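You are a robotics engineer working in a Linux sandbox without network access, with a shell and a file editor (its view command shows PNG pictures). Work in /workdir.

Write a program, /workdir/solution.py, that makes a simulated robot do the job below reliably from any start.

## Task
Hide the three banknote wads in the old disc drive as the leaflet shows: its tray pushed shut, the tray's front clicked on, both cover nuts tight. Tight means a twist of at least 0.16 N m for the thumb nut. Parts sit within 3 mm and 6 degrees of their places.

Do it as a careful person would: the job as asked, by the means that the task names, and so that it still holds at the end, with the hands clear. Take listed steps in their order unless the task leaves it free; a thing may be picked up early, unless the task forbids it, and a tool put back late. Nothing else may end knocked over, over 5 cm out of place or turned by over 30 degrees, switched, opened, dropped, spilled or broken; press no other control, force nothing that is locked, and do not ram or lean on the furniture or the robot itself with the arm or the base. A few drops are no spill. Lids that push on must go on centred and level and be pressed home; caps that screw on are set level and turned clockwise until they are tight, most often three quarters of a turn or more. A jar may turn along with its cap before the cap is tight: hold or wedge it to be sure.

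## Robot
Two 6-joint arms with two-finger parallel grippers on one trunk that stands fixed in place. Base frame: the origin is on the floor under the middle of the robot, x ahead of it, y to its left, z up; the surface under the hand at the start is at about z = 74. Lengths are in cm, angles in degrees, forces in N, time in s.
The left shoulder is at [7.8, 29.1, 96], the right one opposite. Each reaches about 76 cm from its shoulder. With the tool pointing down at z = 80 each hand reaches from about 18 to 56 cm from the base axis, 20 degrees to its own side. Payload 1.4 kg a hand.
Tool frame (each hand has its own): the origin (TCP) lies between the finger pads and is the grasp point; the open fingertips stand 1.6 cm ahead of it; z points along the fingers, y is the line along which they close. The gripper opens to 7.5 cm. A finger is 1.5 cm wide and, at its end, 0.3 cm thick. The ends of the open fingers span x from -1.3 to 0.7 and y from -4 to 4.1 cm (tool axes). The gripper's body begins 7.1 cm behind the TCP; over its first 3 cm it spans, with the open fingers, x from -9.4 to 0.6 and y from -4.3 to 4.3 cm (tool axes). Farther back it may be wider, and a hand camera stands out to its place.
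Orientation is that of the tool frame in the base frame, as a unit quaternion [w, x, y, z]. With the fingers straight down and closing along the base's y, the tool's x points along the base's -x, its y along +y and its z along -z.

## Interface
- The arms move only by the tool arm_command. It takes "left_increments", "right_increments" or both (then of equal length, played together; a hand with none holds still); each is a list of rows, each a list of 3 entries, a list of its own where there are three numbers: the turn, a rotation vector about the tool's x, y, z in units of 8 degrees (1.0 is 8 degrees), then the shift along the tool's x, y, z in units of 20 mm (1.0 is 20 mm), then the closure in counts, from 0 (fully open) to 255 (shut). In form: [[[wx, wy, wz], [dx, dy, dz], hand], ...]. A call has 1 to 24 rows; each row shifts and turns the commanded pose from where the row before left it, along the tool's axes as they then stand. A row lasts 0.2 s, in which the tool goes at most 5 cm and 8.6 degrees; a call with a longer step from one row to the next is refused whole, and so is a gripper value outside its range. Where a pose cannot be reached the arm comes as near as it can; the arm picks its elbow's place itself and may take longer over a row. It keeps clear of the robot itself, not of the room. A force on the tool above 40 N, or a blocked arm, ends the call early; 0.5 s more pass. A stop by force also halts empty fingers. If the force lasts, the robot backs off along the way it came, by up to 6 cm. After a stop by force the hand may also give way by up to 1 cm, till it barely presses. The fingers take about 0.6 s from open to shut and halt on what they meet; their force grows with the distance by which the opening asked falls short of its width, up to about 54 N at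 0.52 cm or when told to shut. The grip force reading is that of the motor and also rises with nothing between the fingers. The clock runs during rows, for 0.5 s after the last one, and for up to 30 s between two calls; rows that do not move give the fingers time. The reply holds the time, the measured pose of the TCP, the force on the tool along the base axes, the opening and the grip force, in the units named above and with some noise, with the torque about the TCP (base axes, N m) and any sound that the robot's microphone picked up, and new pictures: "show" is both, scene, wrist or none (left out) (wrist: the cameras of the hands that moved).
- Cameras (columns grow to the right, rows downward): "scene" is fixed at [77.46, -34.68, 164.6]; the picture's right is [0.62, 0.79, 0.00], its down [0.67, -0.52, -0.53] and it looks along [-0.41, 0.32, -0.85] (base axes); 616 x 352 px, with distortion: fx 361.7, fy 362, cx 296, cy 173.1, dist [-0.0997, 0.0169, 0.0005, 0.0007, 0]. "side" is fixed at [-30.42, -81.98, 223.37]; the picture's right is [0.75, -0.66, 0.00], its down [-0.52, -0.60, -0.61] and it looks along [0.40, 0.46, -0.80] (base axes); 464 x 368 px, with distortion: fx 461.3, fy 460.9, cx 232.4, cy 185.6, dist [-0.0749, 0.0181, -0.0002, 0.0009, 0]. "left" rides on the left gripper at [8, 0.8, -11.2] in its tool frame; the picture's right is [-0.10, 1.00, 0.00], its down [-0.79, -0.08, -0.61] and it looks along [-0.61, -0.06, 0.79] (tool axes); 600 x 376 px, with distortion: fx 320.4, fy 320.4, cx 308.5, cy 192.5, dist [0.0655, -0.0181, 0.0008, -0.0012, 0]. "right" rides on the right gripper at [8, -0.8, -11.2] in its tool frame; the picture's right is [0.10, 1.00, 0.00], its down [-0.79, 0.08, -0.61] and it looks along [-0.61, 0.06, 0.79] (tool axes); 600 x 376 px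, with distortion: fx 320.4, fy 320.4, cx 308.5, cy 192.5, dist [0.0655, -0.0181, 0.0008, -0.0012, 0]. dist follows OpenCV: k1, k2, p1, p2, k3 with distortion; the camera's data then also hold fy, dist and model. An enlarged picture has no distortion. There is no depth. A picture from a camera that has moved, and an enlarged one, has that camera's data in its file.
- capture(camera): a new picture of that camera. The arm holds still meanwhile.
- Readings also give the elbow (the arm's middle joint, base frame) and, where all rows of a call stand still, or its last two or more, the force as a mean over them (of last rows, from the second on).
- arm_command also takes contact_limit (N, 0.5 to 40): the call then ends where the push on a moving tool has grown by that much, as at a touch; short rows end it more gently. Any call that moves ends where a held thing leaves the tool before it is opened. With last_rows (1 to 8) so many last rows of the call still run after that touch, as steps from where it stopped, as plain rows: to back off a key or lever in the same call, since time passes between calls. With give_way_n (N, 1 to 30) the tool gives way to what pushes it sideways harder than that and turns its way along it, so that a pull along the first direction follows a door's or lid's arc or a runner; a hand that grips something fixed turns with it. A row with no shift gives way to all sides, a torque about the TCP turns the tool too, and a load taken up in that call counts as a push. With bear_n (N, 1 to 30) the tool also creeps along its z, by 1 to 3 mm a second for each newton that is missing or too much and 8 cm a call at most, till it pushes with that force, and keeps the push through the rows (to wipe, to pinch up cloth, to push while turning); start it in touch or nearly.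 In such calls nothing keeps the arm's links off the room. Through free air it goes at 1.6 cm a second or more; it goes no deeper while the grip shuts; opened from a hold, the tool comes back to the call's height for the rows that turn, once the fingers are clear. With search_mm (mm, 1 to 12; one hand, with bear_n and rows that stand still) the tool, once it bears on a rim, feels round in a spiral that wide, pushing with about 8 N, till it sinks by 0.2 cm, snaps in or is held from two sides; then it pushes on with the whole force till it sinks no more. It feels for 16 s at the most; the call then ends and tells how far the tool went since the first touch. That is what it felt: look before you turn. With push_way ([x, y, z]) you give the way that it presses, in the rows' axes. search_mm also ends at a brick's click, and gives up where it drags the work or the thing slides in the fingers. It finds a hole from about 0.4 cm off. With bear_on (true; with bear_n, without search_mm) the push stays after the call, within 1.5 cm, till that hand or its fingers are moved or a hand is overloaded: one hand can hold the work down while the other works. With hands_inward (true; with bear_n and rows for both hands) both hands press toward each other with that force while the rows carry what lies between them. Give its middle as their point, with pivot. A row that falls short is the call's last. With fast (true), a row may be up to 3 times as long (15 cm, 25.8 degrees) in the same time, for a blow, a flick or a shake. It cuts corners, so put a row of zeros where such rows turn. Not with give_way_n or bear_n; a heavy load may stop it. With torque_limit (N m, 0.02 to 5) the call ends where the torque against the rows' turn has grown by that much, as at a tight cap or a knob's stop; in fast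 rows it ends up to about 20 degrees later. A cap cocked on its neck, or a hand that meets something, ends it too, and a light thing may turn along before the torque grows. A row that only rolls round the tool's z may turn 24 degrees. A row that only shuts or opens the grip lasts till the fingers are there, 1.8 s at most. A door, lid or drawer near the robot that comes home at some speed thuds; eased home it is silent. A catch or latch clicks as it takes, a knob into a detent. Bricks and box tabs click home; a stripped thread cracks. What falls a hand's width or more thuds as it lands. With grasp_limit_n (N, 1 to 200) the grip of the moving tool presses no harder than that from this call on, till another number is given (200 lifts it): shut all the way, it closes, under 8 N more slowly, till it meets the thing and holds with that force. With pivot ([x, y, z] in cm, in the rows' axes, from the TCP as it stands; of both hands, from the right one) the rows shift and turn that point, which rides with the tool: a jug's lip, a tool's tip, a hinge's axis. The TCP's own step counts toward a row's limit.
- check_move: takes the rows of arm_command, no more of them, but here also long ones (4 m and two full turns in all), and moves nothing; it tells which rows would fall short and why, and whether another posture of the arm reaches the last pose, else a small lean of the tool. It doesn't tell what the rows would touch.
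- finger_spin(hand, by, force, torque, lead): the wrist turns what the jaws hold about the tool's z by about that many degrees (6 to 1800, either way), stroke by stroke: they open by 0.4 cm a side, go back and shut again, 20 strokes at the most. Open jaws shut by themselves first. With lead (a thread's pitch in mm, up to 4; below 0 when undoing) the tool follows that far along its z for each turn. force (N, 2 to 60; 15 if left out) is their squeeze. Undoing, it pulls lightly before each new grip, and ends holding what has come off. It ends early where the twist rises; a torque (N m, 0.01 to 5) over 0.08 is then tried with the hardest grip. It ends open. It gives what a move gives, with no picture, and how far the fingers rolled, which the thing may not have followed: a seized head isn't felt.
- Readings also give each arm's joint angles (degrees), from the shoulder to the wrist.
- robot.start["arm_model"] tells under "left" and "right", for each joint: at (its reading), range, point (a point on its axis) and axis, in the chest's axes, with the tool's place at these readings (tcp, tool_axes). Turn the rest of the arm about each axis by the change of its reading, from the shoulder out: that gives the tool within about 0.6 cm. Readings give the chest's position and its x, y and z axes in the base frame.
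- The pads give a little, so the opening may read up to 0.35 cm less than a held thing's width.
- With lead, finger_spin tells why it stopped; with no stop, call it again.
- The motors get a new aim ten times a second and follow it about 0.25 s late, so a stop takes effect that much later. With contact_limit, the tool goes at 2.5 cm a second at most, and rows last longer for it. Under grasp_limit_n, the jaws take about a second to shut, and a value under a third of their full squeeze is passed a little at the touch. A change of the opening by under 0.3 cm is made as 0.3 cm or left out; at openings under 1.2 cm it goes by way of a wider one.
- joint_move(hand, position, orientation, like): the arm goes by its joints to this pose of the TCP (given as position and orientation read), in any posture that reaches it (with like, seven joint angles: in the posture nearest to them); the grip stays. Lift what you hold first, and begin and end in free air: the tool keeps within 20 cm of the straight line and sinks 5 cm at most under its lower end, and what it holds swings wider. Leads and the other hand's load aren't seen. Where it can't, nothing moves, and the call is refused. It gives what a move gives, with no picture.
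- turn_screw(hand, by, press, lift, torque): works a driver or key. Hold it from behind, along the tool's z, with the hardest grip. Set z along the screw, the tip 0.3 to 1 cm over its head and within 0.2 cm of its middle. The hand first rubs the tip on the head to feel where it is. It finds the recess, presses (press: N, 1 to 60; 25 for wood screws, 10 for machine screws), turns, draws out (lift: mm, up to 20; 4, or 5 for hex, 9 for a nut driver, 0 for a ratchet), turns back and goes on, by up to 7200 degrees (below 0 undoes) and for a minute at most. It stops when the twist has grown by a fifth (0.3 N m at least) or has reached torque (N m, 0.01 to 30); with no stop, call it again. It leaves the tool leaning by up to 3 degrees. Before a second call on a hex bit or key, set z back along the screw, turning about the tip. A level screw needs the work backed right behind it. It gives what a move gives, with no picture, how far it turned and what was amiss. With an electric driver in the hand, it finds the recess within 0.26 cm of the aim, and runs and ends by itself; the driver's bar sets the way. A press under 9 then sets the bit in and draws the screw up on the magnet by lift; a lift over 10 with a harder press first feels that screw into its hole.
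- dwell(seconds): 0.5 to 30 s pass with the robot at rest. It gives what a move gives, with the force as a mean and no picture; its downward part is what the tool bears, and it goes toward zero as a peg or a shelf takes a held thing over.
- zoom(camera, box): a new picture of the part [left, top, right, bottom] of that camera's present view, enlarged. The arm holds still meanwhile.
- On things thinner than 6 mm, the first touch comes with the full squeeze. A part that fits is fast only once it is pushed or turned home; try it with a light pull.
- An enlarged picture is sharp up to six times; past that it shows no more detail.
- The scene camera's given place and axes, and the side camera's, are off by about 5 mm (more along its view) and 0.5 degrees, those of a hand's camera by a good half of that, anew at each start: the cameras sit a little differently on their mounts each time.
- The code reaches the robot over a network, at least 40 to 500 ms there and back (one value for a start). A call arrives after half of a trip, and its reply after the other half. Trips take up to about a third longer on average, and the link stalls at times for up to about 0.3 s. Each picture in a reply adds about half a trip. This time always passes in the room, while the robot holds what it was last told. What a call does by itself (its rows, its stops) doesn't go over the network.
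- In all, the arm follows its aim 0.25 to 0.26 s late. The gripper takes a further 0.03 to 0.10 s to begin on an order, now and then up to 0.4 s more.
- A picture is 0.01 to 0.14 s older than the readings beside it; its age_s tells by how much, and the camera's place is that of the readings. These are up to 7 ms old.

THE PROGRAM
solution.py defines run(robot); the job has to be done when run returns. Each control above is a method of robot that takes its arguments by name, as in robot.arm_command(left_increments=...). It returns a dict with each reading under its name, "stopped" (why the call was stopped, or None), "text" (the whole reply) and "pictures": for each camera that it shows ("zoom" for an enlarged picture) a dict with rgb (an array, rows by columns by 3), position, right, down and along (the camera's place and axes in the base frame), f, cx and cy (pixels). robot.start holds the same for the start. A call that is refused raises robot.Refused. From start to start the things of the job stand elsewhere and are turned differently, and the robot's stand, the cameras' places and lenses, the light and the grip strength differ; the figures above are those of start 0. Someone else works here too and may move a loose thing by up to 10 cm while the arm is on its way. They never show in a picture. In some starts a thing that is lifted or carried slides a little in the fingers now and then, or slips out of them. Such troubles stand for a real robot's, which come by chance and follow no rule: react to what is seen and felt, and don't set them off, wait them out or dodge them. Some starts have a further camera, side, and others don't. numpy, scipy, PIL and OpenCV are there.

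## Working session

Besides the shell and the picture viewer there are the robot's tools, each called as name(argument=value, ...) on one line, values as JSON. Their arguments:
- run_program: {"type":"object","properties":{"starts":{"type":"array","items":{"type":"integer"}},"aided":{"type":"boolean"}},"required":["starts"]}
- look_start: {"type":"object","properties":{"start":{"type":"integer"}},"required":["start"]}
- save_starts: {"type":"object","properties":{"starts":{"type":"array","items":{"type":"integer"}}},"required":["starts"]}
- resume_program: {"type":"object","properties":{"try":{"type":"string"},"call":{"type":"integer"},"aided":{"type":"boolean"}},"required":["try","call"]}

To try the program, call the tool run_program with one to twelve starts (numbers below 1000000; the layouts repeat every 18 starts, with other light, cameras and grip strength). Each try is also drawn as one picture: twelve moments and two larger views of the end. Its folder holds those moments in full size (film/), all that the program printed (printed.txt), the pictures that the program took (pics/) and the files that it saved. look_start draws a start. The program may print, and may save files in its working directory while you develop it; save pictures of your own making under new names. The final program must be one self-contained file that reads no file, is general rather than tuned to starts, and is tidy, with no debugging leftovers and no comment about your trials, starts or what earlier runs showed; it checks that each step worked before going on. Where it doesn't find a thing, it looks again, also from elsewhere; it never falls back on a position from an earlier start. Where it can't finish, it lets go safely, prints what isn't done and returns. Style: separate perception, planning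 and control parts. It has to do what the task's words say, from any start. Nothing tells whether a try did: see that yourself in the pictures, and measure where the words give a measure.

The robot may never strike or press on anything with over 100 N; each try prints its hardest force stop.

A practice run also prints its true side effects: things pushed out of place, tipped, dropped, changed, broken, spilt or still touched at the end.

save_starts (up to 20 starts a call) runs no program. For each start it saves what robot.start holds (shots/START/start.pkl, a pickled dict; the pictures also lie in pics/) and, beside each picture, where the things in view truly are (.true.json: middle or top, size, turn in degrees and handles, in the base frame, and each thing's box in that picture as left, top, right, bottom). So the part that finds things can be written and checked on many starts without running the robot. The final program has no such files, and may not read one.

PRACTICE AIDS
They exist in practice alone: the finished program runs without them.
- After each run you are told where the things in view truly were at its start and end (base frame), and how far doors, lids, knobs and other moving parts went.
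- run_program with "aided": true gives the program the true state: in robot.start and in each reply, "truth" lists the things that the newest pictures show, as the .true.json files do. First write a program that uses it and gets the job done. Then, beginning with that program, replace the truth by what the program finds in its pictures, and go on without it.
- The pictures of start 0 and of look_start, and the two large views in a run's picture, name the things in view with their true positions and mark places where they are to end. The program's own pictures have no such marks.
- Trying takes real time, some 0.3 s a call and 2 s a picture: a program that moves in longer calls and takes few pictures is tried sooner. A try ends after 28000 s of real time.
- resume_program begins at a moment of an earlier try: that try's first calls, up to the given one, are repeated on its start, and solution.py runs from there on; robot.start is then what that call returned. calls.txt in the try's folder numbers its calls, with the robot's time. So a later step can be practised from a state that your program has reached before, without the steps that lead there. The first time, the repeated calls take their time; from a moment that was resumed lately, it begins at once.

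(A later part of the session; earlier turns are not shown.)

```bash
cd /workdir && cat src/a_base.py src/b_shape.py src/c_models.py
```

```text
"""Hides three banknote wads in an old disc drive and closes it up, step by step as the leaflet shows.

Parts of this file: geometry, models, perception, planning, control, the job.
Lengths are in cm and angles in degrees. The world frame has its origin on the parts board under the middle of
the drive; y runs from the tray to the studs and z points up.
"""
import itertools

import cv2
import numpy as np
from scipy.spatial.transform import Rotation


# ======================================================================================================================
# Geometry
# ======================================================================================================================

UP = np.array([0.0, 0.0, 1.0])
DOWN = np.diag([-1.0, 1.0, -1.0])
SIDES = (-1, 1)
CORNERS = list(itertools.product(SIDES, SIDES))


def turn(x=0.0, y=0.0, z=0.0):
    return cv2.Rodrigues(np.radians([x, y, z]).astype(float))[0]


def turn_vector(R):
    return np.degrees(Rotation.from_matrix(R).as_rotvec())


def pose(p=(0, 0, 0), R=None):
    T = np.eye(4)
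    T[:3, 3] = p
    if R is not None:
        T[:3, :3] = R
    return T


def flat_pose(x, y, z, yaw=0.0):
    return pose((x, y, z), turn(z=yaw))


def inverse(T):
    return pose(-T[:3, :3].T @ T[:3, 3], T[:3, :3].T)


def apply(T, points):
    return np.asarray(points, float) @ T[:3, :3].T + T[:3, 3]


def moved(T, twist):
    """T after a small shift and turn along its own axes."""
    return T @ pose(twist[:3], turn(*twist[3:]))


def twist_between(A, B):
    D = inverse(A) @ B
    return np.r_[D[:3, 3], turn_vector(D[:3, :3])]


def shifted(T, by):
    return pose(by) @ T


def raised(T, by):
    return shifted(T, UP * by)


def offset_between(A, B):
    """Shift and turn from A to B along the world's axes."""
    return np.r_[B[:3, 3] - A[:3, 3], turn_vector(B[:3, :3] @ A[:3, :3].T)]


def line(A, B, stride=1.5):
    """Poses on the straight way from A to B, without A."""
    twist = twist_between(A, B)
    count = int(max(np.linalg.norm(twist[:3]), np.linalg.norm(twist[3:]) / 3) / stride) + 1
    return [moved(A, twist * (k + 1) / count) for k in range(count)]


def unit(v):
    return v / np.maximum(np.linalg.norm(v, axis=-1, keepdims=True), 1e-9)


def wrap(angle, period=360.0):
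    return (angle + period / 2) % period - period / 2


def yaw_of(T):
    """Heading of a thing, taken from its y axis."""
    return np.degrees(np.arctan2(-T[0, 1], T[1, 1]))


def tilt_of(T):
    return np.degrees(np.arccos(np.clip(T[2, 2], -1, 1)))


def spread(shift, angle):
    """Covariance of a twist with these standard deviations."""
    return np.diag(np.r_[np.broadcast_to(shift, 3), np.broadcast_to(angle, 3)] ** 2.0)


def adjoint(T):
    """Maps a twist along the axes of T to the same motion along the axes of T's parent."""
    A = np.zeros((6, 6))
    A[:3, :3] = A[3:, 3:] = T[:3, :3]
    A[:3, 3:] = np.radians(np.cross(T[:3, 3], T[:3, :3].T).T)
    return A


def grid(*axes):
    return np.stack(np.meshgrid(*axes, indexing="ij"), -1).reshape(-1, len(axes))


def steps(reach, step):
    count = int(np.ceil(reach / step))
    return np.arange(-count, count + 1) * step

# ======================================================================================================================
# Models
# ======================================================================================================================

HOLE, BLACK, STEEL, BRIGHT = (8, 8, 8), (36, 37, 38), (135, 138, 142), (200, 203, 206)
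BLUE, WOOD, TABLE = (66, 94, 130), (180, 138, 88), (142, 144, 148)
BEIGE, WHITE, BRASS = (172, 168, 160), (215, 212, 200), (150, 112, 36)
GREEN, NOTE_GREEN, NOTE_YELLOW = (42, 112, 70), (165, 195, 125), (225, 222, 160)


class Shape:
    """Coloured boxes and upright cylinders, less upright bores."""

    def __init__(self, boxes=(), cylinders=(), bores=()):
        self.low = np.array([[min(r) for r in b[:3]] for b in boxes], float).reshape(-1, 3)
        self.high = np.array([[max(r) for r in b[:3]] for b in boxes], float).reshape(-1, 3)
        self.cylinders = np.array([(x, y, r, *z) for x, y, r, z, _ in cylinders], float).reshape(-1, 5)
        self.bores = np.array([(x, y, r, *z) for x, y, r, z in bores], float).reshape(-1, 5)
        self.colours = np.array([part[-1] for part in (*boxes, *cylinders)], float)
        self._sample_edges()
        self.corners = grid(*np.c_[self.points.min(0), self.points.max(0)])

    def _sample_edges(self):
        rows, axes = [], np.eye(3)
        for low, high in zip(self.low, self.high):
            size, middle = high - low, (high + low) / 2
            for along in range(3):
                if size[along] < 0.25:
                    continue
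                a, b = (along + 1) % 3, (along + 2) % 3
                count = int(np.clip(np.sqrt(size[along]) * 5 - 1.4, 1, 60) + size[along] / 2)
                for sa, sb, t in itertools.product((-1, 1), (-1, 1), (np.arange(count) + 1) / (count + 1) - 0.5):
                    point = middle + size * (axes[along] * t + (axes[a] * sa + axes[b] * sb) / 2)
                    rows.append((point, axes[along] * size[along] / count, axes[a] * sa, axes[b] * sb))
        for rings, side in ((self.cylinders, 1), (self.bores, -1)):
            for x, y, r, z0, z1 in rings:
                count = int(np.sqrt(r) * 8) * 4
                stride = max(0.2, 2 * np.pi * r / count)
                for angle in np.arange(count) * 2 * np.pi / count:
                    out = np.array([np.cos(angle), np.sin(angle), 0])
                    for z, cap in ((z0, -UP), (z1, UP)):
                        rows.append(((x, y, z) + out * r, np.cross(UP, out) * stride, out * side, cap))
        self.points, self.strides, self.face_a, self.face_b = (np.array(column, float) for column in zip(*rows))

    def outline(self, eye):
        """Points on the outline of each part as seen from eye, the stride along it and the way out of the part."""
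        sight = eye - self.points
        facing_a, facing_b = (sight * self.face_a).sum(1) > 0, (sight * self.face_b).sum(1) > 0
        keep = facing_a != facing_b
        points, strides, outs = [self.points[keep]], [self.strides[keep]], [(self.face_a + self.face_b)[keep]]
        for x, y, r, z0, z1 in self.cylinders:
            toward = eye[:2] - (x, y)
            if z1 - z0 > 0.35 and np.hypot(*toward) > 1.5 * r:
                count = int((z1 - z0) / 0.25)
                for side in (-1, 1):
                    angle = np.arctan2(toward[1], toward[0]) + side * np.arccos(r / np.hypot(*toward))
                    out = np.array([np.cos(angle), np.sin(angle), 0])
                    points.append((x, y, 0) + out * r + np.outer(np.linspace(z0, z1, count + 2)[1:-1], UP))
                    strides.append(np.tile(UP * 0.25, (count, 1)))
                    outs.append(np.tile(out, (count, 1)))
        return np.vstack(points), np.vstack(strides), np.vstack(outs)

    @staticmethod
    def _through_rings(rings, eye, rays):
        offset = (eye[:2] - rings[:, :2]).astype(np.float32)
        a = (rays[:, :2] ** 2).sum(1)[:, None] + 1e-12
        b = rays[:, :2] @ offset.T
        square = b * b - a * ((offset ** 2).sum(1) - rings[:, 2] ** 2)
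        root = np.sqrt(np.maximum(square, 0))
        z0, z1 = (rings[:, 3] - eye[2]) / rays[:, 2:], (rings[:, 4] - eye[2]) / rays[:, 2:]
        enter = np.maximum((-b - root) / a, np.minimum(z0, z1))
        return np.where(square > 0, enter, np.inf), np.minimum((-b + root) / a, np.maximum(z0, z1))

    def cast(self, eye, rays):
        """Distance to the first surface along each ray, and its colour."""
        rays = np.where(abs(rays) < 1e-7, 1e-7, rays).astype(np.float32)
        enter, leave = -np.inf, np.inf
        for axis in range(3):
            a = np.float32(self.low[:, axis] - eye[axis]) / rays[:, axis, None]
            b = np.float32(self.high[:, axis] - eye[axis]) / rays[:, axis, None]
            enter, leave = np.maximum(enter, np.minimum(a, b)), np.minimum(leave, np.maximum(a, b))
        rings = self._through_rings(self.cylinders, eye, rays)
        enter, leave = np.hstack([enter, rings[0]]), np.hstack([leave, rings[1]])
        for start, end in zip(*(t.T[:, :, None] for t in self._through_rings(self.bores, eye, rays))):
            enter = np.where((enter > start - 1e-3) & (enter < end), end + 1e-3, enter)
        depth = np.where((enter < leave) & (enter > 0), enter, np.inf)
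        return depth.min(1), self.colours[depth.argmin(1)]

    def distance(self, points):
        """Signed distance from each point to the shape, measured along the axes."""
        def to_rings(rings):
            aside = np.linalg.norm(points[:, None, :2] - rings[:, :2], axis=2) - rings[:, 2]
            return np.maximum(aside, np.maximum(rings[:, 3] - points[:, 2:], points[:, 2:] - rings[:, 4]))

        to_boxes = np.maximum(self.low - points[:, None], points[:, None] - self.high).max(2)
        nearest = np.hstack([to_boxes, to_rings(self.cylinders)]).min(1)
        return np.maximum(nearest, -to_rings(self.bores + (0, 0, 0, 0, 9)).min(1, initial=np.inf))


def brackets(y, half, arm, thickness, z, colour):
    """Four corner brackets round a pocket with these half sizes."""
    boxes = []
    for a, b in CORNERS:
        inner, outer = np.array(half) * (a, b), np.add(half, thickness) * (a, b)
        boxes.append(((inner[0], outer[0]), (y + inner[1] - b * arm, y + outer[1]), z, colour))
        boxes.append(((inner[0] - a * arm, inner[0]), (y + inner[1], y + outer[1]), z, colour))
    return boxes


def wall(x, y):
    return [(x, y, (0, 4.12), STEEL), (x, y, (4.12, 4.14), BRIGHT)]


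def wad(height, colour):
    """A stack of notes: shaded sides under a brighter top note."""
    x, y = (-3.24, 3.24), (-2.54, 2.54)
    return Shape([(x, y, (0, height - 0.02), np.multiply(colour, (0.62, 0.72, 0.62))), (x, y, (height - 0.02, height), colour)])


TABLE_TOP, BOARD_THICKNESS = 74.0, 0.8
BOARD_X, BOARD_Y = (-18.48, 11.48), (-43.0, 37.0)
POCKETS, STUDS, STUD_TOP = (-4.4, 2.6), [(-5.2, 8.7), (5.2, 8.7)], 5.1
TRAY_TRAVEL, TRAY_MIDDLE, TRAY_FACE = 12.5, -3.12, -10.0

BOARD = Shape([(BOARD_X, BOARD_Y, (-BOARD_THICKNESS, -0.02), WOOD),
               (np.add(BOARD_X, (0.56, -0.56)), np.add(BOARD_Y, (0.56, -0.56)), (-0.1, 0), BLUE),
               *(((a * 7.35, a * 8.15), (b * 7.6, b * 10.05), (0, 0.8), WOOD) for a, b in CORNERS),
               *(((a * 5.4, a * 8.15), (b * 10.05, b * 10.85), (0, 0.8), WOOD) for a, b in CORNERS)])
DRIVE = Shape([((-7.3, 7.3), (-10, 10), (0, 0.26), STEEL), *wall((-7.3, 7.3), (9.73, 10)),
               *(box for a in SIDES for box in wall((a * 7.03, a * 7.3), (-10, 10))),
               *(((a * 6.23, a * 7.03), (-9.9, 4.2), (2.47, 2.72), BLACK) for a in SIDES),
               *(box for y in POCKETS for box in brackets(y, (3.36, 2.66), 1.2, 0.25, (0.26, 0.81), BLACK))],
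              [*((a * 4.8, y, 0.49, (0.26, 1.5), BLACK) for a in SIDES for y in (-7.8, 6.6)),
               (-4.8, 6.6, 0.2, (1.5, 2.0), BLACK), (4.8, -7.8, 0.2, (1.5, 2.0), BLACK),
               *((x, y, 0.68, (0.26, 4.2), BLACK) for x, y in STUDS),
               *((x, y, 0.29, (4.2, STUD_TOP), BRIGHT) for x, y in STUDS)])
TRAY = Shape([((-6.39, 6.39), (TRAY_FACE, 3.77), (2.82, 3.64), BLACK),
              ((-4, 4), (-10.9, TRAY_FACE), (2.84, 3.04), BLACK)],
             [(a * 3.0, -10.55, 0.21, (3.04, 3.85), BLACK) for a in SIDES], [(0, TRAY_MIDDLE, 6.13, (3.0, 3.64))])
TRAY_BED = Shape(brackets(TRAY_MIDDLE, (3.33, 2.62), 0.97, 0.25, (3.05, 3.35), BLACK),
                 [(0, TRAY_MIDDLE, 5.6, (3.02, 3.05), BEIGE)])
THICK_WAD, SLIM_WAD = wad(1.07, NOTE_GREEN), wad(0.58, NOTE_YELLOW)
CARD = Shape([((-5.6, 5.6), (-8, 8), (0, 0.17), GREEN),
              *(((a * 0.8, a * 2.8), (-a * 3.81, -a * 5.81), (0.17, 0.33), BLACK) for a in SIDES),
              *(((a * 3.53, a * 4.19), (a * 3.04, a * 5.59), (0.17, 0.56), WHITE) for a in SIDES)],
             [(0, 0, 1.4, (0.17, 1.1), GREEN), (0, 0, 1.4, (1.1, 1.12), BRIGHT)],
             [(a * 4.8, -a * 7.2, 0.3, (0, 0.17)) for a in SIDES])
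COVER = Shape([((-7.56, 7.56), (-10.12, 10.12), (1.2, 1.4), BEIGE), ((-0.91, 0.91), (-4.04, 4.29), (1.4, 2.58), BLACK),
               *(((a * 7.35, a * 7.56), (-10.12, 10.12), (0, 1.2), BEIGE) for a in SIDES),
               ((-7.56, 7.56), (9.91, 10.12), (0, 1.2), BEIGE)],
              bores=[(x, 8.59, 0.41, (1.2, 1.4)) for x, _ in STUDS])
FRONT = Shape([((0.45, 0.6), (-7.15, 7.15), (-0.76, 0.76), BLACK), ((-0.6, 0.45), (-4.12, 4.12), (-0.4, 0.76), BLACK),
               *(((-0.6, 0.45), (a * 4.12, a * 7.15), (-0.76, 0.76), BLACK) for a in SIDES),
               ((0.6, 0.61), (-6, 6), (-0.11, 0.11), BRIGHT)],
              [(-0.1, a * 3.0, 0.27, z, HOLE) for a in SIDES for z in ((-0.405, -0.4), (0.76, 0.765))])
NUT = Shape(cylinders=[(0, 0, 1.15, (0, 1.38), (90, 72, 30)), (0, 0, 1.15, (1.38, 1.4), BRASS),
                       (0, 0, 0.33, (1.4, 1.403), BLACK)])
UPRIGHT, UPSIDE_DOWN = pose((0, 0, 0.76)), pose((0, 0, 0.76), turn(y=180))
FACE_UP, FACE_DOWN = pose((0, 0, 0.6), turn(y=-90)), pose((0, 0, 0.6), turn(y=90))
GROUND = Shape([((-300, 300), (-300, 300), (-1.0, -0.9), BLUE)])

# A finger in tool axes, with y counted outward from its pad: its outline seen from the hand's camera, and
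# cross sections given as z, front x, back x and thickness.
FINGER_OUTLINE = np.array([(0.7, 2.42, -5.4), (0.68, 0.74, -1.35), (0.64, 0.27, 1.4), (0.64, 0, 1.4),
                           (-0.46, 0, 1.4), (-1.72, 0, 0.01), (-2.55, 0.06, -0.9), (-4.12, 0.17, -2.7)])
FINGER_SECTIONS = np.array([(1.53, 0.64, -0.46, 0.27), (-1.35, 0.68, -2.95, 0.74), (-5.4, 0.7, -7.2, 2.42),
                            (-7.1, 0.7, -9.4, 3.0)])
HAND_POINTS = np.vstack([grid((-9.4, -4.4, 0.6), (-4.3, 0, 4.3), (-7.1, -10.1)),
                         grid((6.0,), (-3, 0, 3), (-12.5,)), grid((10.0,), (-3, 0, 3), (-9.5, -12.5))])
PAD_MIDDLE, CAMERA_PLACE = np.array([0.0, 0.0, 1.1]), np.array([8.0, 0.0, -11.2])
WIDEST = 7.49


def finger_points(opening, side, heights):
    """Corners of one finger's cross sections at these places along the tool."""
    front, back, thickness = (np.interp(-heights, -FINGER_SECTIONS[:, 0], column) for column in FINGER_SECTIONS.T[1:])
    return np.vstack([np.c_[back + (front - back) * share, side * (opening / 2 + thickness * out), heights]
                      for share in (0, 0.5, 1) for out in (0, 1)])


def gripper_points(opening):
    heights = np.r_[FINGER_SECTIONS[0, 0] - np.arange(10) * 0.5, -4.2, -5.4]
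    return np.vstack([*(finger_points(opening, side, heights) for side in SIDES), HAND_POINTS])


class Kinematics:
    """One arm: a turning base, three parallel joints and two wrist joints whose axes cross."""

    def __init__(self, model, chest):
        self.used = [k for k, (low, high) in enumerate(model["range"]) if high > low]
        self.limits = np.array(model["range"])[self.used]
        self.zero = np.array(model["at"])[self.used]
        self.axes = unit(np.array(model["axis"])[self.used]) @ chest[:3, :3].T
        self.points = apply(chest, np.array(model["point"])[self.used])
        self.tool = chest @ pose(model["tcp"], Rotation.from_matrix(np.transpose(model["tool_axes"])).as_matrix())
        straight = np.r_[self.zero[:4], self.limits[4].mean(), self.zero[5]]
        (self.tool, self.axes, self.points), self.zero = self.chain(straight), straight
        self.wrist = self.points[5] + self.axes[5] * ((self.points[4] - self.points[5]) @ self.axes[5])
        self.out = np.cross(self.axes[1], UP)
        links = np.diff(np.vstack([self.points[:4], self.wrist]), axis=0)
        self.links = links @ self.out - 1j * links[:, 2]
        self.straight_elbow = self.zero[2] - np.degrees(np.angle(self.links[2] / self.links[1]))

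    def chain(self, joints):
        """The tool's pose, the joints' axes and a point on each, for one posture or an array of them."""
        angles = np.radians(joints - self.zero)
        turns = Rotation.from_rotvec((self.axes * angles[..., None]).reshape(-1, 3)).as_matrix()
        links = np.zeros((*angles.shape, 4, 4))
        links[..., :3, :3], links[..., 3, 3] = turns.reshape(*angles.shape, 3, 3), 1
        links[..., :3, 3] = self.points - np.einsum("...ij,...j->...i", links[..., :3, :3], self.points)
        for k in range(1, 6):
            links[..., k, :, :] = links[..., k - 1, :, :] @ links[..., k, :, :]
        axes, points = (np.einsum("...ij,...j->...i", links[..., :3, :3], v) for v in (self.axes, self.points))
        return links[..., 5, :, :] @ self.tool, axes, points + links[..., :3, 3]

    def forward(self, joints):
        return self.chain(joints)[0]

    def jacobian(self, joints):
        """The tool's twist, along its own axes, for one degree of each joint."""
        tool, axes, points = self.chain(joints)
        return np.vstack([tool[:3, :3].T @ np.radians(np.cross(axes, tool[:3, 3] - points)).T, tool[:3, :3].T @ axes.T])

    def solve(self, tool):
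        """Joint angles for one tool pose or an array of them; a pose out of reach gets a straight elbow."""
        motion = tool.reshape(-1, 4, 4) @ inverse(self.tool)
        wrist = motion[:, :3, :3] @ self.wrist + motion[:, :3, 3] - self.points[0]
        base = np.arctan2(wrist @ np.cross(self.axes[0], self.out), wrist @ self.out)
        frame = self.axes[[4, 1, 5]]
        rest = Rotation.from_rotvec(-base[:, None] * self.axes[0]).as_matrix() @ motion[:, :3, :3]
        pitch, swing, roll = Rotation.from_matrix(frame @ rest @ frame.T).as_euler("YXZ").T
        offset, upper, fore, hand = self.links
        span = np.hypot(wrist[:, 0], wrist[:, 1]) - 1j * wrist[:, 2] - offset - hand * np.exp(1j * pitch)
        cosine = (abs(span) ** 2 - abs(upper) ** 2 - abs(fore) ** 2) / (2 * abs(upper * fore))
        elbow = np.arccos(np.clip(cosine, -1, 1)) - np.angle(fore / upper)
        shoulder = np.angle(span / (upper + fore * np.exp(1j * elbow)))
        joints = self.zero + np.degrees(np.c_[base, shoulder, elbow, pitch - shoulder - elbow, swing, roll])
        middle = self.limits.mean(1)
        return (middle + wrap(joints - middle)).reshape(*tool.shape[:-2], 6)

    def room(self, joints):
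        """How far, in degrees, the postures are from each joint's limit or from a straight elbow."""
        low = np.where(np.arange(6) == 2, self.straight_elbow + 14, self.limits[:, 0])
        return np.minimum(joints - low, self.limits[:, 1] - joints)

    def weight_torques(self, joints):
        """Rough torques (N m) of the links' weights about the joints."""
        tool, axes, points = self.chain(joints)
        masses = ((1, 1.2, points[..., 1:3, :].mean(-2)), (2, 1.0, points[..., 2:4, :].mean(-2)),
                  (3, 0.4, points[..., 3, :]), (5, 1.0, tool[..., :3, :] @ (-4.4, 0, -13, 1)))
        return sum(0.0981 * mass * (np.cross(centre[..., None, :] - points, -UP) * axes).sum(-1) * (np.arange(6) <= link)
                   for link, mass, centre in masses)
```

```bash
cd /workdir && cat src/d_track.py src/e_filter.py
```

```text
# ======================================================================================================================
# Perception
# ======================================================================================================================

class Body:
    """A shape with a pose, in the world or (when held) in the hand. With a spread, a fit may move it."""

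    def __init__(self, shape, place=None, spread=None, held=False):
        self.shape, self.spread, self.held = shape, spread, held
        self.pose = np.eye(4) if place is None else place
        self.match, self.seen, self.doubt = 0.0, 0.0, spread

    @property
    def evidence(self):
        return (self.match - 0.45) * self.seen

    def corners(self):
        return apply(self.pose, self.shape.corners)

    def edges(self, view, scene):
        """The outline points that the view should show, with the colour step expected across each."""
        to_camera = view.to_camera(self)
        points, strides, outs = self.shape.outline(inverse(to_camera)[:3, 3])
        local = apply(to_camera, points)
        shown = (local[:, 2] > 3) & view.shows(view.pixels(local))
        local, points, strides, outs = local[shown], points[shown], strides[shown], outs[shown]
        rays = unit(local)
        across = unit(np.cross(rays, strides @ to_camera[:3, :3].T))
        across *= np.sign((across * (outs @ to_camera[:3, :3].T)).sum(1, keepdims=True))
        probes = [rays + across * offset / view.focal[0] for offset in (-0.064, -1.3, 1.3)]
        depth, colour = view.cast(scene, unit(np.vstack(probes)), self)
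        on_edge, inside, outside = colour.reshape(3, -1, 3)
        contrast = (outside - inside) / (outside + inside + 30)
        keep = abs(depth[:len(rays)] + view.FAVOUR - np.linalg.norm(local, axis=1)) < 0.12
        keep &= (np.linalg.norm(contrast, axis=1) > 0.13) & (abs(on_edge - inside).sum(1) < 1)
        grey = contrast.mean(1, keepdims=True)
        hue = np.linalg.norm(contrast - grey, axis=1, keepdims=True)
        coloured = hue > 0.7 * abs(grey)
        contrast = unit(np.stack([contrast - 0.85 * grey * coloured, contrast - grey * (~coloured & (hue > 0.13))], 1))
        return Edges(self, points[keep], strides[keep], outs[keep], contrast[keep])


class Fingers(Body):
    """The two dark fingers, as the camera of their own hand sees them."""

    def __init__(self, opening, spread):
        super().__init__(None, None, spread, held=True)
        self.opening = opening

    def edges(self, view, scene):
        points, strides, outs = [], [], []
        for side in SIDES:
            outline = (FINGER_OUTLINE + (0, self.opening / 2, 0)) * (1, side, 1)
            for start, end in zip(outline, outline[1:]):
                count = max(1, int(np.linalg.norm(end - start) / 0.2))
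                for share in (np.arange(count) + 0.5) / count:
                    points.append(start + (end - start) * share)
                    strides.append((end - start) / count * 2)
                    outs.append(side * unit(np.cross(points[-1] - view.mount[:3, 3], end - start)))
        return Edges(self, np.array(points), np.array(strides), np.array(outs), unit(np.ones((len(points), 2, 3))))


class View:
    """One picture, freed of distortion, and the pose of what carries the camera."""

    FAVOUR = 0.15

    def __init__(self, picture, carrier, mount=None):
        self.focal = np.array([picture["f"], picture.get("fy", picture["f"])])
        self.centre = np.array([picture["cx"], picture["cy"]])
        self.rgb = picture["rgb"].astype(np.float32)
        self.usable = np.ones(self.rgb.shape[:2], np.uint8)
        if picture.get("dist") is not None:
            lens = np.array([[self.focal[0], 0, self.centre[0]], [0, self.focal[1], self.centre[1]], [0, 0, 1]])
            source = cv2.initUndistortRectifyMap(lens, np.array(picture["dist"]), None, lens,
                                                 self.usable.shape[::-1], cv2.CV_32FC1)
            self.rgb = cv2.remap(self.rgb, *source, cv2.INTER_CUBIC, borderMode=cv2.BORDER_REPLICATE)
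            self.usable = cv2.erode(cv2.remap(self.usable, *source, cv2.INTER_NEAREST), np.ones((5, 5)))
        self.smooth = cv2.GaussianBlur(np.maximum(self.rgb, 0), (0, 0), 0.7)
        self.carrier, self.mount = carrier, np.eye(4) if mount is None else mount
        self.doubt, self.maps, self.smaller = None, None, {}

    @property
    def camera(self):
        return self.carrier @ self.mount

    def reduced(self, factor):
        """The same view with fewer pixels."""
        if factor <= 1:
            return self
        if factor not in self.smaller:
            height, width = np.array(self.usable.shape) // factor
            rgb, usable = (cv2.resize(image[:height * factor, :width * factor], (width, height),
                                      interpolation=cv2.INTER_AREA) for image in (self.rgb, self.usable))
            (f, fy), (cx, cy) = self.focal / factor, (self.centre + 0.5) / factor - 0.5
            self.smaller[factor] = View({"rgb": rgb, "f": f, "fy": fy, "cx": cx, "cy": cy}, self.carrier, self.mount)
            self.smaller[factor].usable = usable
        self.smaller[factor].carrier = self.carrier
        return self.smaller[factor]

    def pixels(self, local):
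        return np.clip(local[..., :2] / np.maximum(local[..., 2:], 1e-3), -3, 3) * self.focal + self.centre

    def to_camera(self, body):
        return inverse(self.mount if body.held else self.camera) @ body.pose

    def sample(self, pixels):
        return cv2.remap(self.smooth, pixels.astype(np.float32), None, cv2.INTER_LINEAR)

    def shows(self, pixels):
        column, row = np.round(pixels[..., 0]).astype(int), np.round(pixels[..., 1]).astype(int)
        height, width = self.usable.shape
        inside = (column > 1) & (column < width - 2) & (row > 1) & (row < height - 2)
        return inside & (self.usable[row * inside, column * inside] > 0)

    def share_shown(self, body):
        return self.shows(self.pixels(apply(self.to_camera(body), body.shape.points))).mean()

    def hide(self, local, margin):
        """Marks the hull of these points (camera axes) as not usable."""
        hull = cv2.convexHull(np.round(self.pixels(local)).astype(np.int32))
        cv2.fillConvexPoly(self.usable, hull, 0)
        cv2.polylines(self.usable, [hull], True, 0, max(1, int(2 * margin * self.focal[0] / 320)))

    def hide_gripper(self, opening):
        back = inverse(self.mount)
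        for side, k in itertools.product(SIDES, range(len(FINGER_SECTIONS) - 1)):
            self.hide(apply(back, finger_points(opening, side, FINGER_SECTIONS[k:k + 2, 0])), 2.5)
        self.hide(apply(back, grid((-9.4, 0.6), (-9, 9), (-5.8, -12))), 2.5)

    def cast(self, bodies, rays, favoured=None):
        """Depth and colour along each ray. A favoured body shows even where it has sunk a little into another."""
        depth, colour = np.full(len(rays), np.inf), np.tile(np.array(TABLE, float), (len(rays), 1))
        for body in bodies:
            back = inverse(self.to_camera(body))
            distance, found = body.shape.cast(back[:3, 3], rays @ back[:3, :3].T)
            distance = distance - self.FAVOUR * (body is favoured)
            nearer = distance < depth
            depth[nearer], colour[nearer] = distance[nearer], found[nearer]
        return depth, colour

    def colours(self, body, points, scene):
        """The colours at these points of a body, and which of the points can be seen."""
        local = apply(self.to_camera(body), points)
        pixels = self.pixels(local)
        free = self.cast(scene, unit(local))[0] > np.linalg.norm(local, axis=1) - 0.15
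        return self.sample(pixels[None])[0], self.shows(pixels) & free

    def scan(self, edges, shifts):
        """How well the edges fit, at a coarse scale, after each of these shifts (camera axes)."""
        self.maps = self.maps or EdgeMaps(self)
        total, weights = np.zeros(len(shifts), np.float32), 5.0
        for e in edges:
            _, normals, weight = e.in_picture(self)
            for k, point in enumerate(apply(self.to_camera(e.body), e.points)):
                total += self.maps.strength(self.pixels(point + shifts), normals[k], e.contrast[k, 0]) * weight[k]
            weights += weight.sum()
        return total / weights


class EdgeMaps:
    """For each direction and colour step, how strong an edge lies near each place of a view."""

    CELL, UNSEEN = 3, 0.08

    def __init__(self, view):
        self.usable, self.maps = view.usable > 0, {}
        level = cv2.blur(view.smooth, (7, 7)) + 15
        self.slopes = [cv2.Sobel(view.smooth, cv2.CV_32F, *way) / 4 / level for way in ((1, 0), (0, 1))]

    def strength(self, pixels, normal, contrast):
        key = (round(np.arctan2(normal[1], normal[0]) * 8 / np.pi) % 16, *np.round(contrast * 2.2))
        if key not in self.maps:
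            gx, gy = (cv2.transform(slope, np.float32([unit(np.array(key[1:]))])) for slope in self.slopes)
            c, s = np.float32([np.cos(key[0] * np.pi / 8), np.sin(key[0] * np.pi / 8)])
            strength = np.maximum(gx * c + gy * s - 1.5 * abs(gy * c - gx * s) - 0.03, 0)
            strength = np.where(self.usable, strength / (strength + 0.12), np.float32(self.UNSEEN))
            strength = cv2.blur(cv2.dilate(strength, np.ones((self.CELL, self.CELL))), (self.CELL, self.CELL))
            self.maps[key] = np.pad(strength[1::self.CELL, 1::self.CELL], 1, constant_values=self.UNSEEN)
        coarse = self.maps[key]
        cells = np.clip((pixels + 0.5) / self.CELL + 1, 0, np.subtract(coarse.shape[::-1], 1)).astype(int)
        return coarse[cells[:, 1], cells[:, 0]]


class Edges:
    """Outline points of a body, each with the stride to the next, the way out and the colour step that way.

    The step is given twice, as one of hue and as a plain one, since shade may turn the brightness round.
    """

    def __init__(self, body, points, strides, outs, contrast):
        self.body, self.points, self.strides, self.outs, self.contrast = body, points, strides, outs, contrast

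    def thinned(self, count):
        keep = slice(None, None, len(self.points) // count + 1)
        return Edges(self.body, self.points[keep], self.strides[keep] * keep.step, self.outs[keep], self.contrast[keep])

    def in_picture(self, view):
        """Pixels, outward normals and weights of the points."""
        to_camera = view.to_camera(self.body)
        pixels = view.pixels(apply(to_camera, self.points))
        along = (view.pixels(apply(to_camera, self.points + self.strides * 0.1)) - pixels) * 10
        normals = unit(along[:, ::-1] * (1, -1))
        out = view.pixels(apply(to_camera, self.points + self.outs * 0.01)) - pixels
        normals *= np.where((out * normals).sum(1, keepdims=True) < 0, -1, 1)
        return pixels, normals, np.minimum(1.0, np.linalg.norm(along, axis=1) / 6)

    def search(self, view, reach):
        """Finds the edge across each point. Returns the found pixels, the normals and a weight for each."""
        pixels, normals, weights = self.in_picture(view)
        if not len(pixels):
            return pixels, normals, weights
        span = np.arange(-int(2 * reach) - 3, int(2 * reach) + 4)
        line = pixels[:, None] + normals[:, None] * span[:, None]
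        sideways = normals[:, None, ::-1] * (1.2, -1.2)
        profile = sum(view.sample(line + sideways * k) for k in (-1, 0, 1)) / 3
        level = cv2.blur(profile, (9, 1), borderType=cv2.BORDER_REPLICATE)[:, 1:-1] + 15
        slope = (profile[:, 2:] - profile[:, :-2]) * view.shows(line)[:, 1:-1, None]
        sharp = (slope @ self.contrast.transpose(0, 2, 1)).max(2)
        strength = (slope / level @ self.contrast.transpose(0, 2, 1)).max(2)[:, 1:-1]
        left, middle, right = sharp[:, :-2], sharp[:, 1:-1], sharp[:, 2:]
        peak = (middle >= left) & (middle > right) & (strength > 0.05) & (middle > 4)
        score = peak * strength / (strength * peak + 0.25) * np.exp(-0.5 * (span[2:-2] / reach) ** 2)
        best = (np.arange(len(pixels)), score.argmax(1))
        offset = span[2:-2][best[1]] + (right - left)[best] / np.maximum(2 * (2 * middle - left - right)[best], 1e-6)
        found = peak[best] * np.minimum(1.0, strength[best] / 0.2)
        return pixels + normals * (offset * peak[best])[:, None], normals, weights * found


def track(view, bodies, carrier_spread, reaches=(8, 5, 3, 2, 1.5), others=(), expected=None):
    """Fits the camera's carrier and all movable bodies to the edges in a view; others only hide things.

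    expected holds the poses that the spreads refer to, carrier first, if the fit is to begin elsewhere.
    """
    scene = [body for body in (*bodies, *others) if body.shape is not None]
    movable = [body for body in bodies if body.spread is not None]
    expected = expected or [view.carrier] + [body.pose for body in movable]
    weights = [np.linalg.inv(s) for s in [carrier_spread] + [body.spread for body in movable]]
    size = 6 * len(expected)
    for number, reach in enumerate(reaches):
        if number % 2 == 0:
            edges = [body.edges(view, scene) for body in bodies]
        found = [e.search(view, reach) for e in edges]
        for softness in (1.0, 0.6, 0.4):
            H, g = np.zeros((size, size)), np.zeros(size)
            for k, now in enumerate([view.carrier] + [body.pose for body in movable]):
                H[6 * k:6 * k + 6, 6 * k:6 * k + 6] = weights[k]
                g[6 * k:6 * k + 6] = weights[k] @ twist_between(now, expected[k])
            for e, (targets, normals, weight) in zip(edges, found):
                to_camera = view.to_camera(e.body)
                local = apply(to_camera, e.points)
                miss = ((targets - view.pixels(local)) * normals).sum(1)
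                pull = normals * view.focal / local[:, 2:]
                pull = np.c_[pull, -(pull * local[:, :2]).sum(1) / local[:, 2]]
                in_camera = np.c_[pull, np.radians(np.cross(local, pull))]
                J = np.zeros((len(miss), size))
                if not e.body.held:
                    J[:, :6] = -in_camera @ adjoint(inverse(view.mount))
                if e.body.spread is not None:
                    k = 6 * movable.index(e.body) + 6
                    J[:, k:k + 6] = in_camera @ adjoint(to_camera)
                weight = weight / (1 + (miss / (reach * softness)) ** 2) ** 2 / (1.0 + 0.4 * reach) ** 2
                H += J.T @ (J * weight[:, None])
                g += J.T @ (miss * weight)
            step = np.linalg.solve(H, g)
            view.carrier = moved(view.carrier, step[:6])
            for k, body in enumerate(movable, 1):
                body.pose = moved(body.pose, step[6 * k:6 * k + 6])
    doubt = np.linalg.inv(H)
    view.doubt = doubt[:6, :6]
    for k, body in enumerate(movable, 1):
        body.doubt = doubt[6 * k:6 * k + 6, 6 * k:6 * k + 6]
    for e, (targets, normals, weight) in zip(edges, found):
        pixels, _, full = e.in_picture(view)
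        close = np.exp(-0.5 * (((targets - pixels) * normals).sum(1) / (0.6 + view.focal[0] / 800)) ** 2)
        e.body.seen = full.sum()
        e.body.match = (weight * close).sum() / (full.sum() + 2)
    return overall_match(bodies)


def overall_match(bodies):
    return sum(body.match * body.seen for body in bodies) / (sum(body.seen for body in bodies) + 5)


def peaks(scores, places, count, apart):
    """Indices of the best scores whose places lie apart from each other."""
    found, scores = [], np.array(scores, float)
    while len(found) < count and scores.max() > 0:
        found.append(scores.argmax())
        scores[np.linalg.norm(places - places[found[-1]], axis=1) < apart] = 0
    return found


def register(view, bodies, carrier_spread, reach, turns, others=(), heights=(-0.6, 0.6), coarse=1, tries=4):
    """Like track, for a camera whose pose is only roughly known: searches over turns and shifts first."""
    prior, places = view.carrier, [body.pose for body in bodies]
    expected = [prior] + [body.pose for body in bodies if body.spread is not None]
    small = view.reduced(coarse)
    edges = [body.edges(small, [*bodies, *others]) for body in bodies if not body.held]
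    points = np.vstack([apply(e.body.pose, e.points) for e in edges])
    if len(points) < 10:
        return 0.0
    middle = np.median(points, axis=0)
    step = 3 * np.linalg.norm(middle - view.camera[:3, 3]) / small.focal[0]
    shifts = grid(steps(reach, step), steps(reach, step), heights)
    guesses = []
    for angle in turns:
        small.carrier = pose(middle, turn(z=angle)) @ pose(-middle) @ prior
        scores = small.scan(edges, -shifts @ small.camera[:3, :3])
        guesses += [(scores[k], shifted(small.carrier, shifts[k])) for k in peaks(scores, shifts[:, :2], 2, 2.5 * step)]

    def fit(on, guess, reaches):
        on.carrier = guess
        for body, place in zip(bodies, places):
            body.pose = place
        return track(on, bodies, carrier_spread, reaches, others, expected), on.carrier

    fits = [fit(small, guess, (7, 5, 3, 2)) for _, guess in sorted(guesses, key=lambda g: -g[0])[:tries]]
    return fit(view, max(fits, key=lambda f: f[0])[1], (5, 3, 2, 1.5))[0]


def camera_pose(picture):
    axes = np.c_[picture["right"], picture["down"], picture["along"]]
    return pose(picture["position"], Rotation.from_matrix(axes).as_matrix())


def find_mount(picture, mount, opening):
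    """The camera's true place on the hand, from where it sees the fingers, and how well they match."""
    view = View(picture, np.eye(4), mount)
    fingers = Fingers(opening, spread(0.5, 0.35))
    shifts = grid(steps(1.1, 0.1), steps(1.1, 0.1), steps(1.4, 0.2))
    scores = view.scan([fingers.edges(view, [])], shifts)
    fits = []
    for k in peaks(scores, shifts, 3, 0.35):
        fingers.pose = pose(mount[:3, :3] @ shifts[k])
        match = track(view, [fingers], spread(1, 1), (5, 3, 2, 1.5), expected=[view.carrier, np.eye(4)])
        fits.append((inverse(fingers.pose) @ mount, match))
    return max(fits, key=lambda f: f[1])


class PoseFilter:
    """Learns from the pictures where a hand truly is, given what its motors read.

    The state holds the base's place in the world, a twist at the tool, and for each joint an offset, a gain,
    a sag under weight, a play, and a leftover that is forgotten as the arm moves on.
    """

    SPREAD = np.concatenate([(1.2, 1.2, 0.2, 0.1, 0.1, 1.0), (0.08, 0.08, 0.08, 0.25, 0.25, 0.25),
                             (1.5, 2, 2, 2.5, 2.5, 2.5), [0.7] * 6, (0.01, 0.15, 0.25, 0.5, 0.5, 0.5),
                             [0.12] * 6, (0.12, 0.12, 0.15, 0.25, 0.25, 0.25)])
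    USUAL = np.array([0.0, 45, 80, 50, 90, 0])
    MEMORY = 40.0
    NOISE = spread(0.015, 0.06)

    def __init__(self, kinematics, base):
        self.kinematics, self.base = kinematics, base
        self.state, self.doubt = np.zeros(len(self.SPREAD)), np.diag(self.SPREAD ** 2)
        self.last = self.USUAL

    def _terms(self, joints, lean):
        kept = np.exp(-np.linalg.norm(joints - self.last, axis=-1, keepdims=True) / self.MEMORY)
        terms = (1.0, (joints - self.USUAL) / 57, self.kinematics.weight_torques(joints), lean, kept)
        return np.stack(np.broadcast_arrays(*terms), -2)

    def _errors(self, joints, lean):
        return (self._terms(joints, lean) * self.state[12:].reshape(-1, 6)).sum(-2)

    def tool(self, joints, lean=0.0):
        """The tool's true pose in the world. lean tells which way each joint last moved."""
        in_base = self.kinematics.forward(joints + self._errors(joints, lean))
        return moved(self.base, self.state[:6]) @ in_base @ moved(np.eye(4), self.state[6:12])

    def joints(self, tool, lean=0.0):
        """The readings at which the tool truly has this pose."""
        in_base = inverse(moved(self.base, self.state[:6])) @ tool @ inverse(moved(np.eye(4), self.state[6:12]))
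        true = self.kinematics.solve(in_base)
        return true - self._errors(true - self._errors(true, lean), lean)

    def expect(self, joints, lean):
        """Moves the filter on to this posture. Returns the tool's pose and its covariance."""
        kept = np.r_[np.ones(len(self.state) - 6), self._terms(joints, lean)[-1]]
        self.state = self.state * kept
        self.doubt = self.doubt * np.outer(kept, kept) + np.diag((1 - kept ** 2) * self.SPREAD ** 2)
        self.last = joints
        true = joints + self._errors(joints, lean)
        J = self.kinematics.jacobian(true)
        self.H = np.hstack([adjoint(inverse(self.kinematics.forward(true))), np.eye(6),
                            *(J * term for term in self._terms(joints, lean))])
        self.expected = self.tool(joints, lean), self.H @ self.doubt @ self.H.T + self.NOISE
        return self.expected

    def follow_board(self, motion, shift, yaw):
        """Takes in that the world has moved by about this much."""
        self.base = inverse(motion) @ self.base
        self.doubt[:6, :6] += spread((shift, shift, 0), (0, 0, yaw))

    def learn(self, tool, doubt):
        """Takes in the pose and covariance that a picture made of the expected ones."""
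        expected, prior = self.expected
        gain = self.doubt @ self.H.T @ np.linalg.inv(prior)
        self.state = self.state + gain @ twist_between(expected, tool)
        self.doubt = self.doubt - gain @ (prior - doubt) @ gain.T
```

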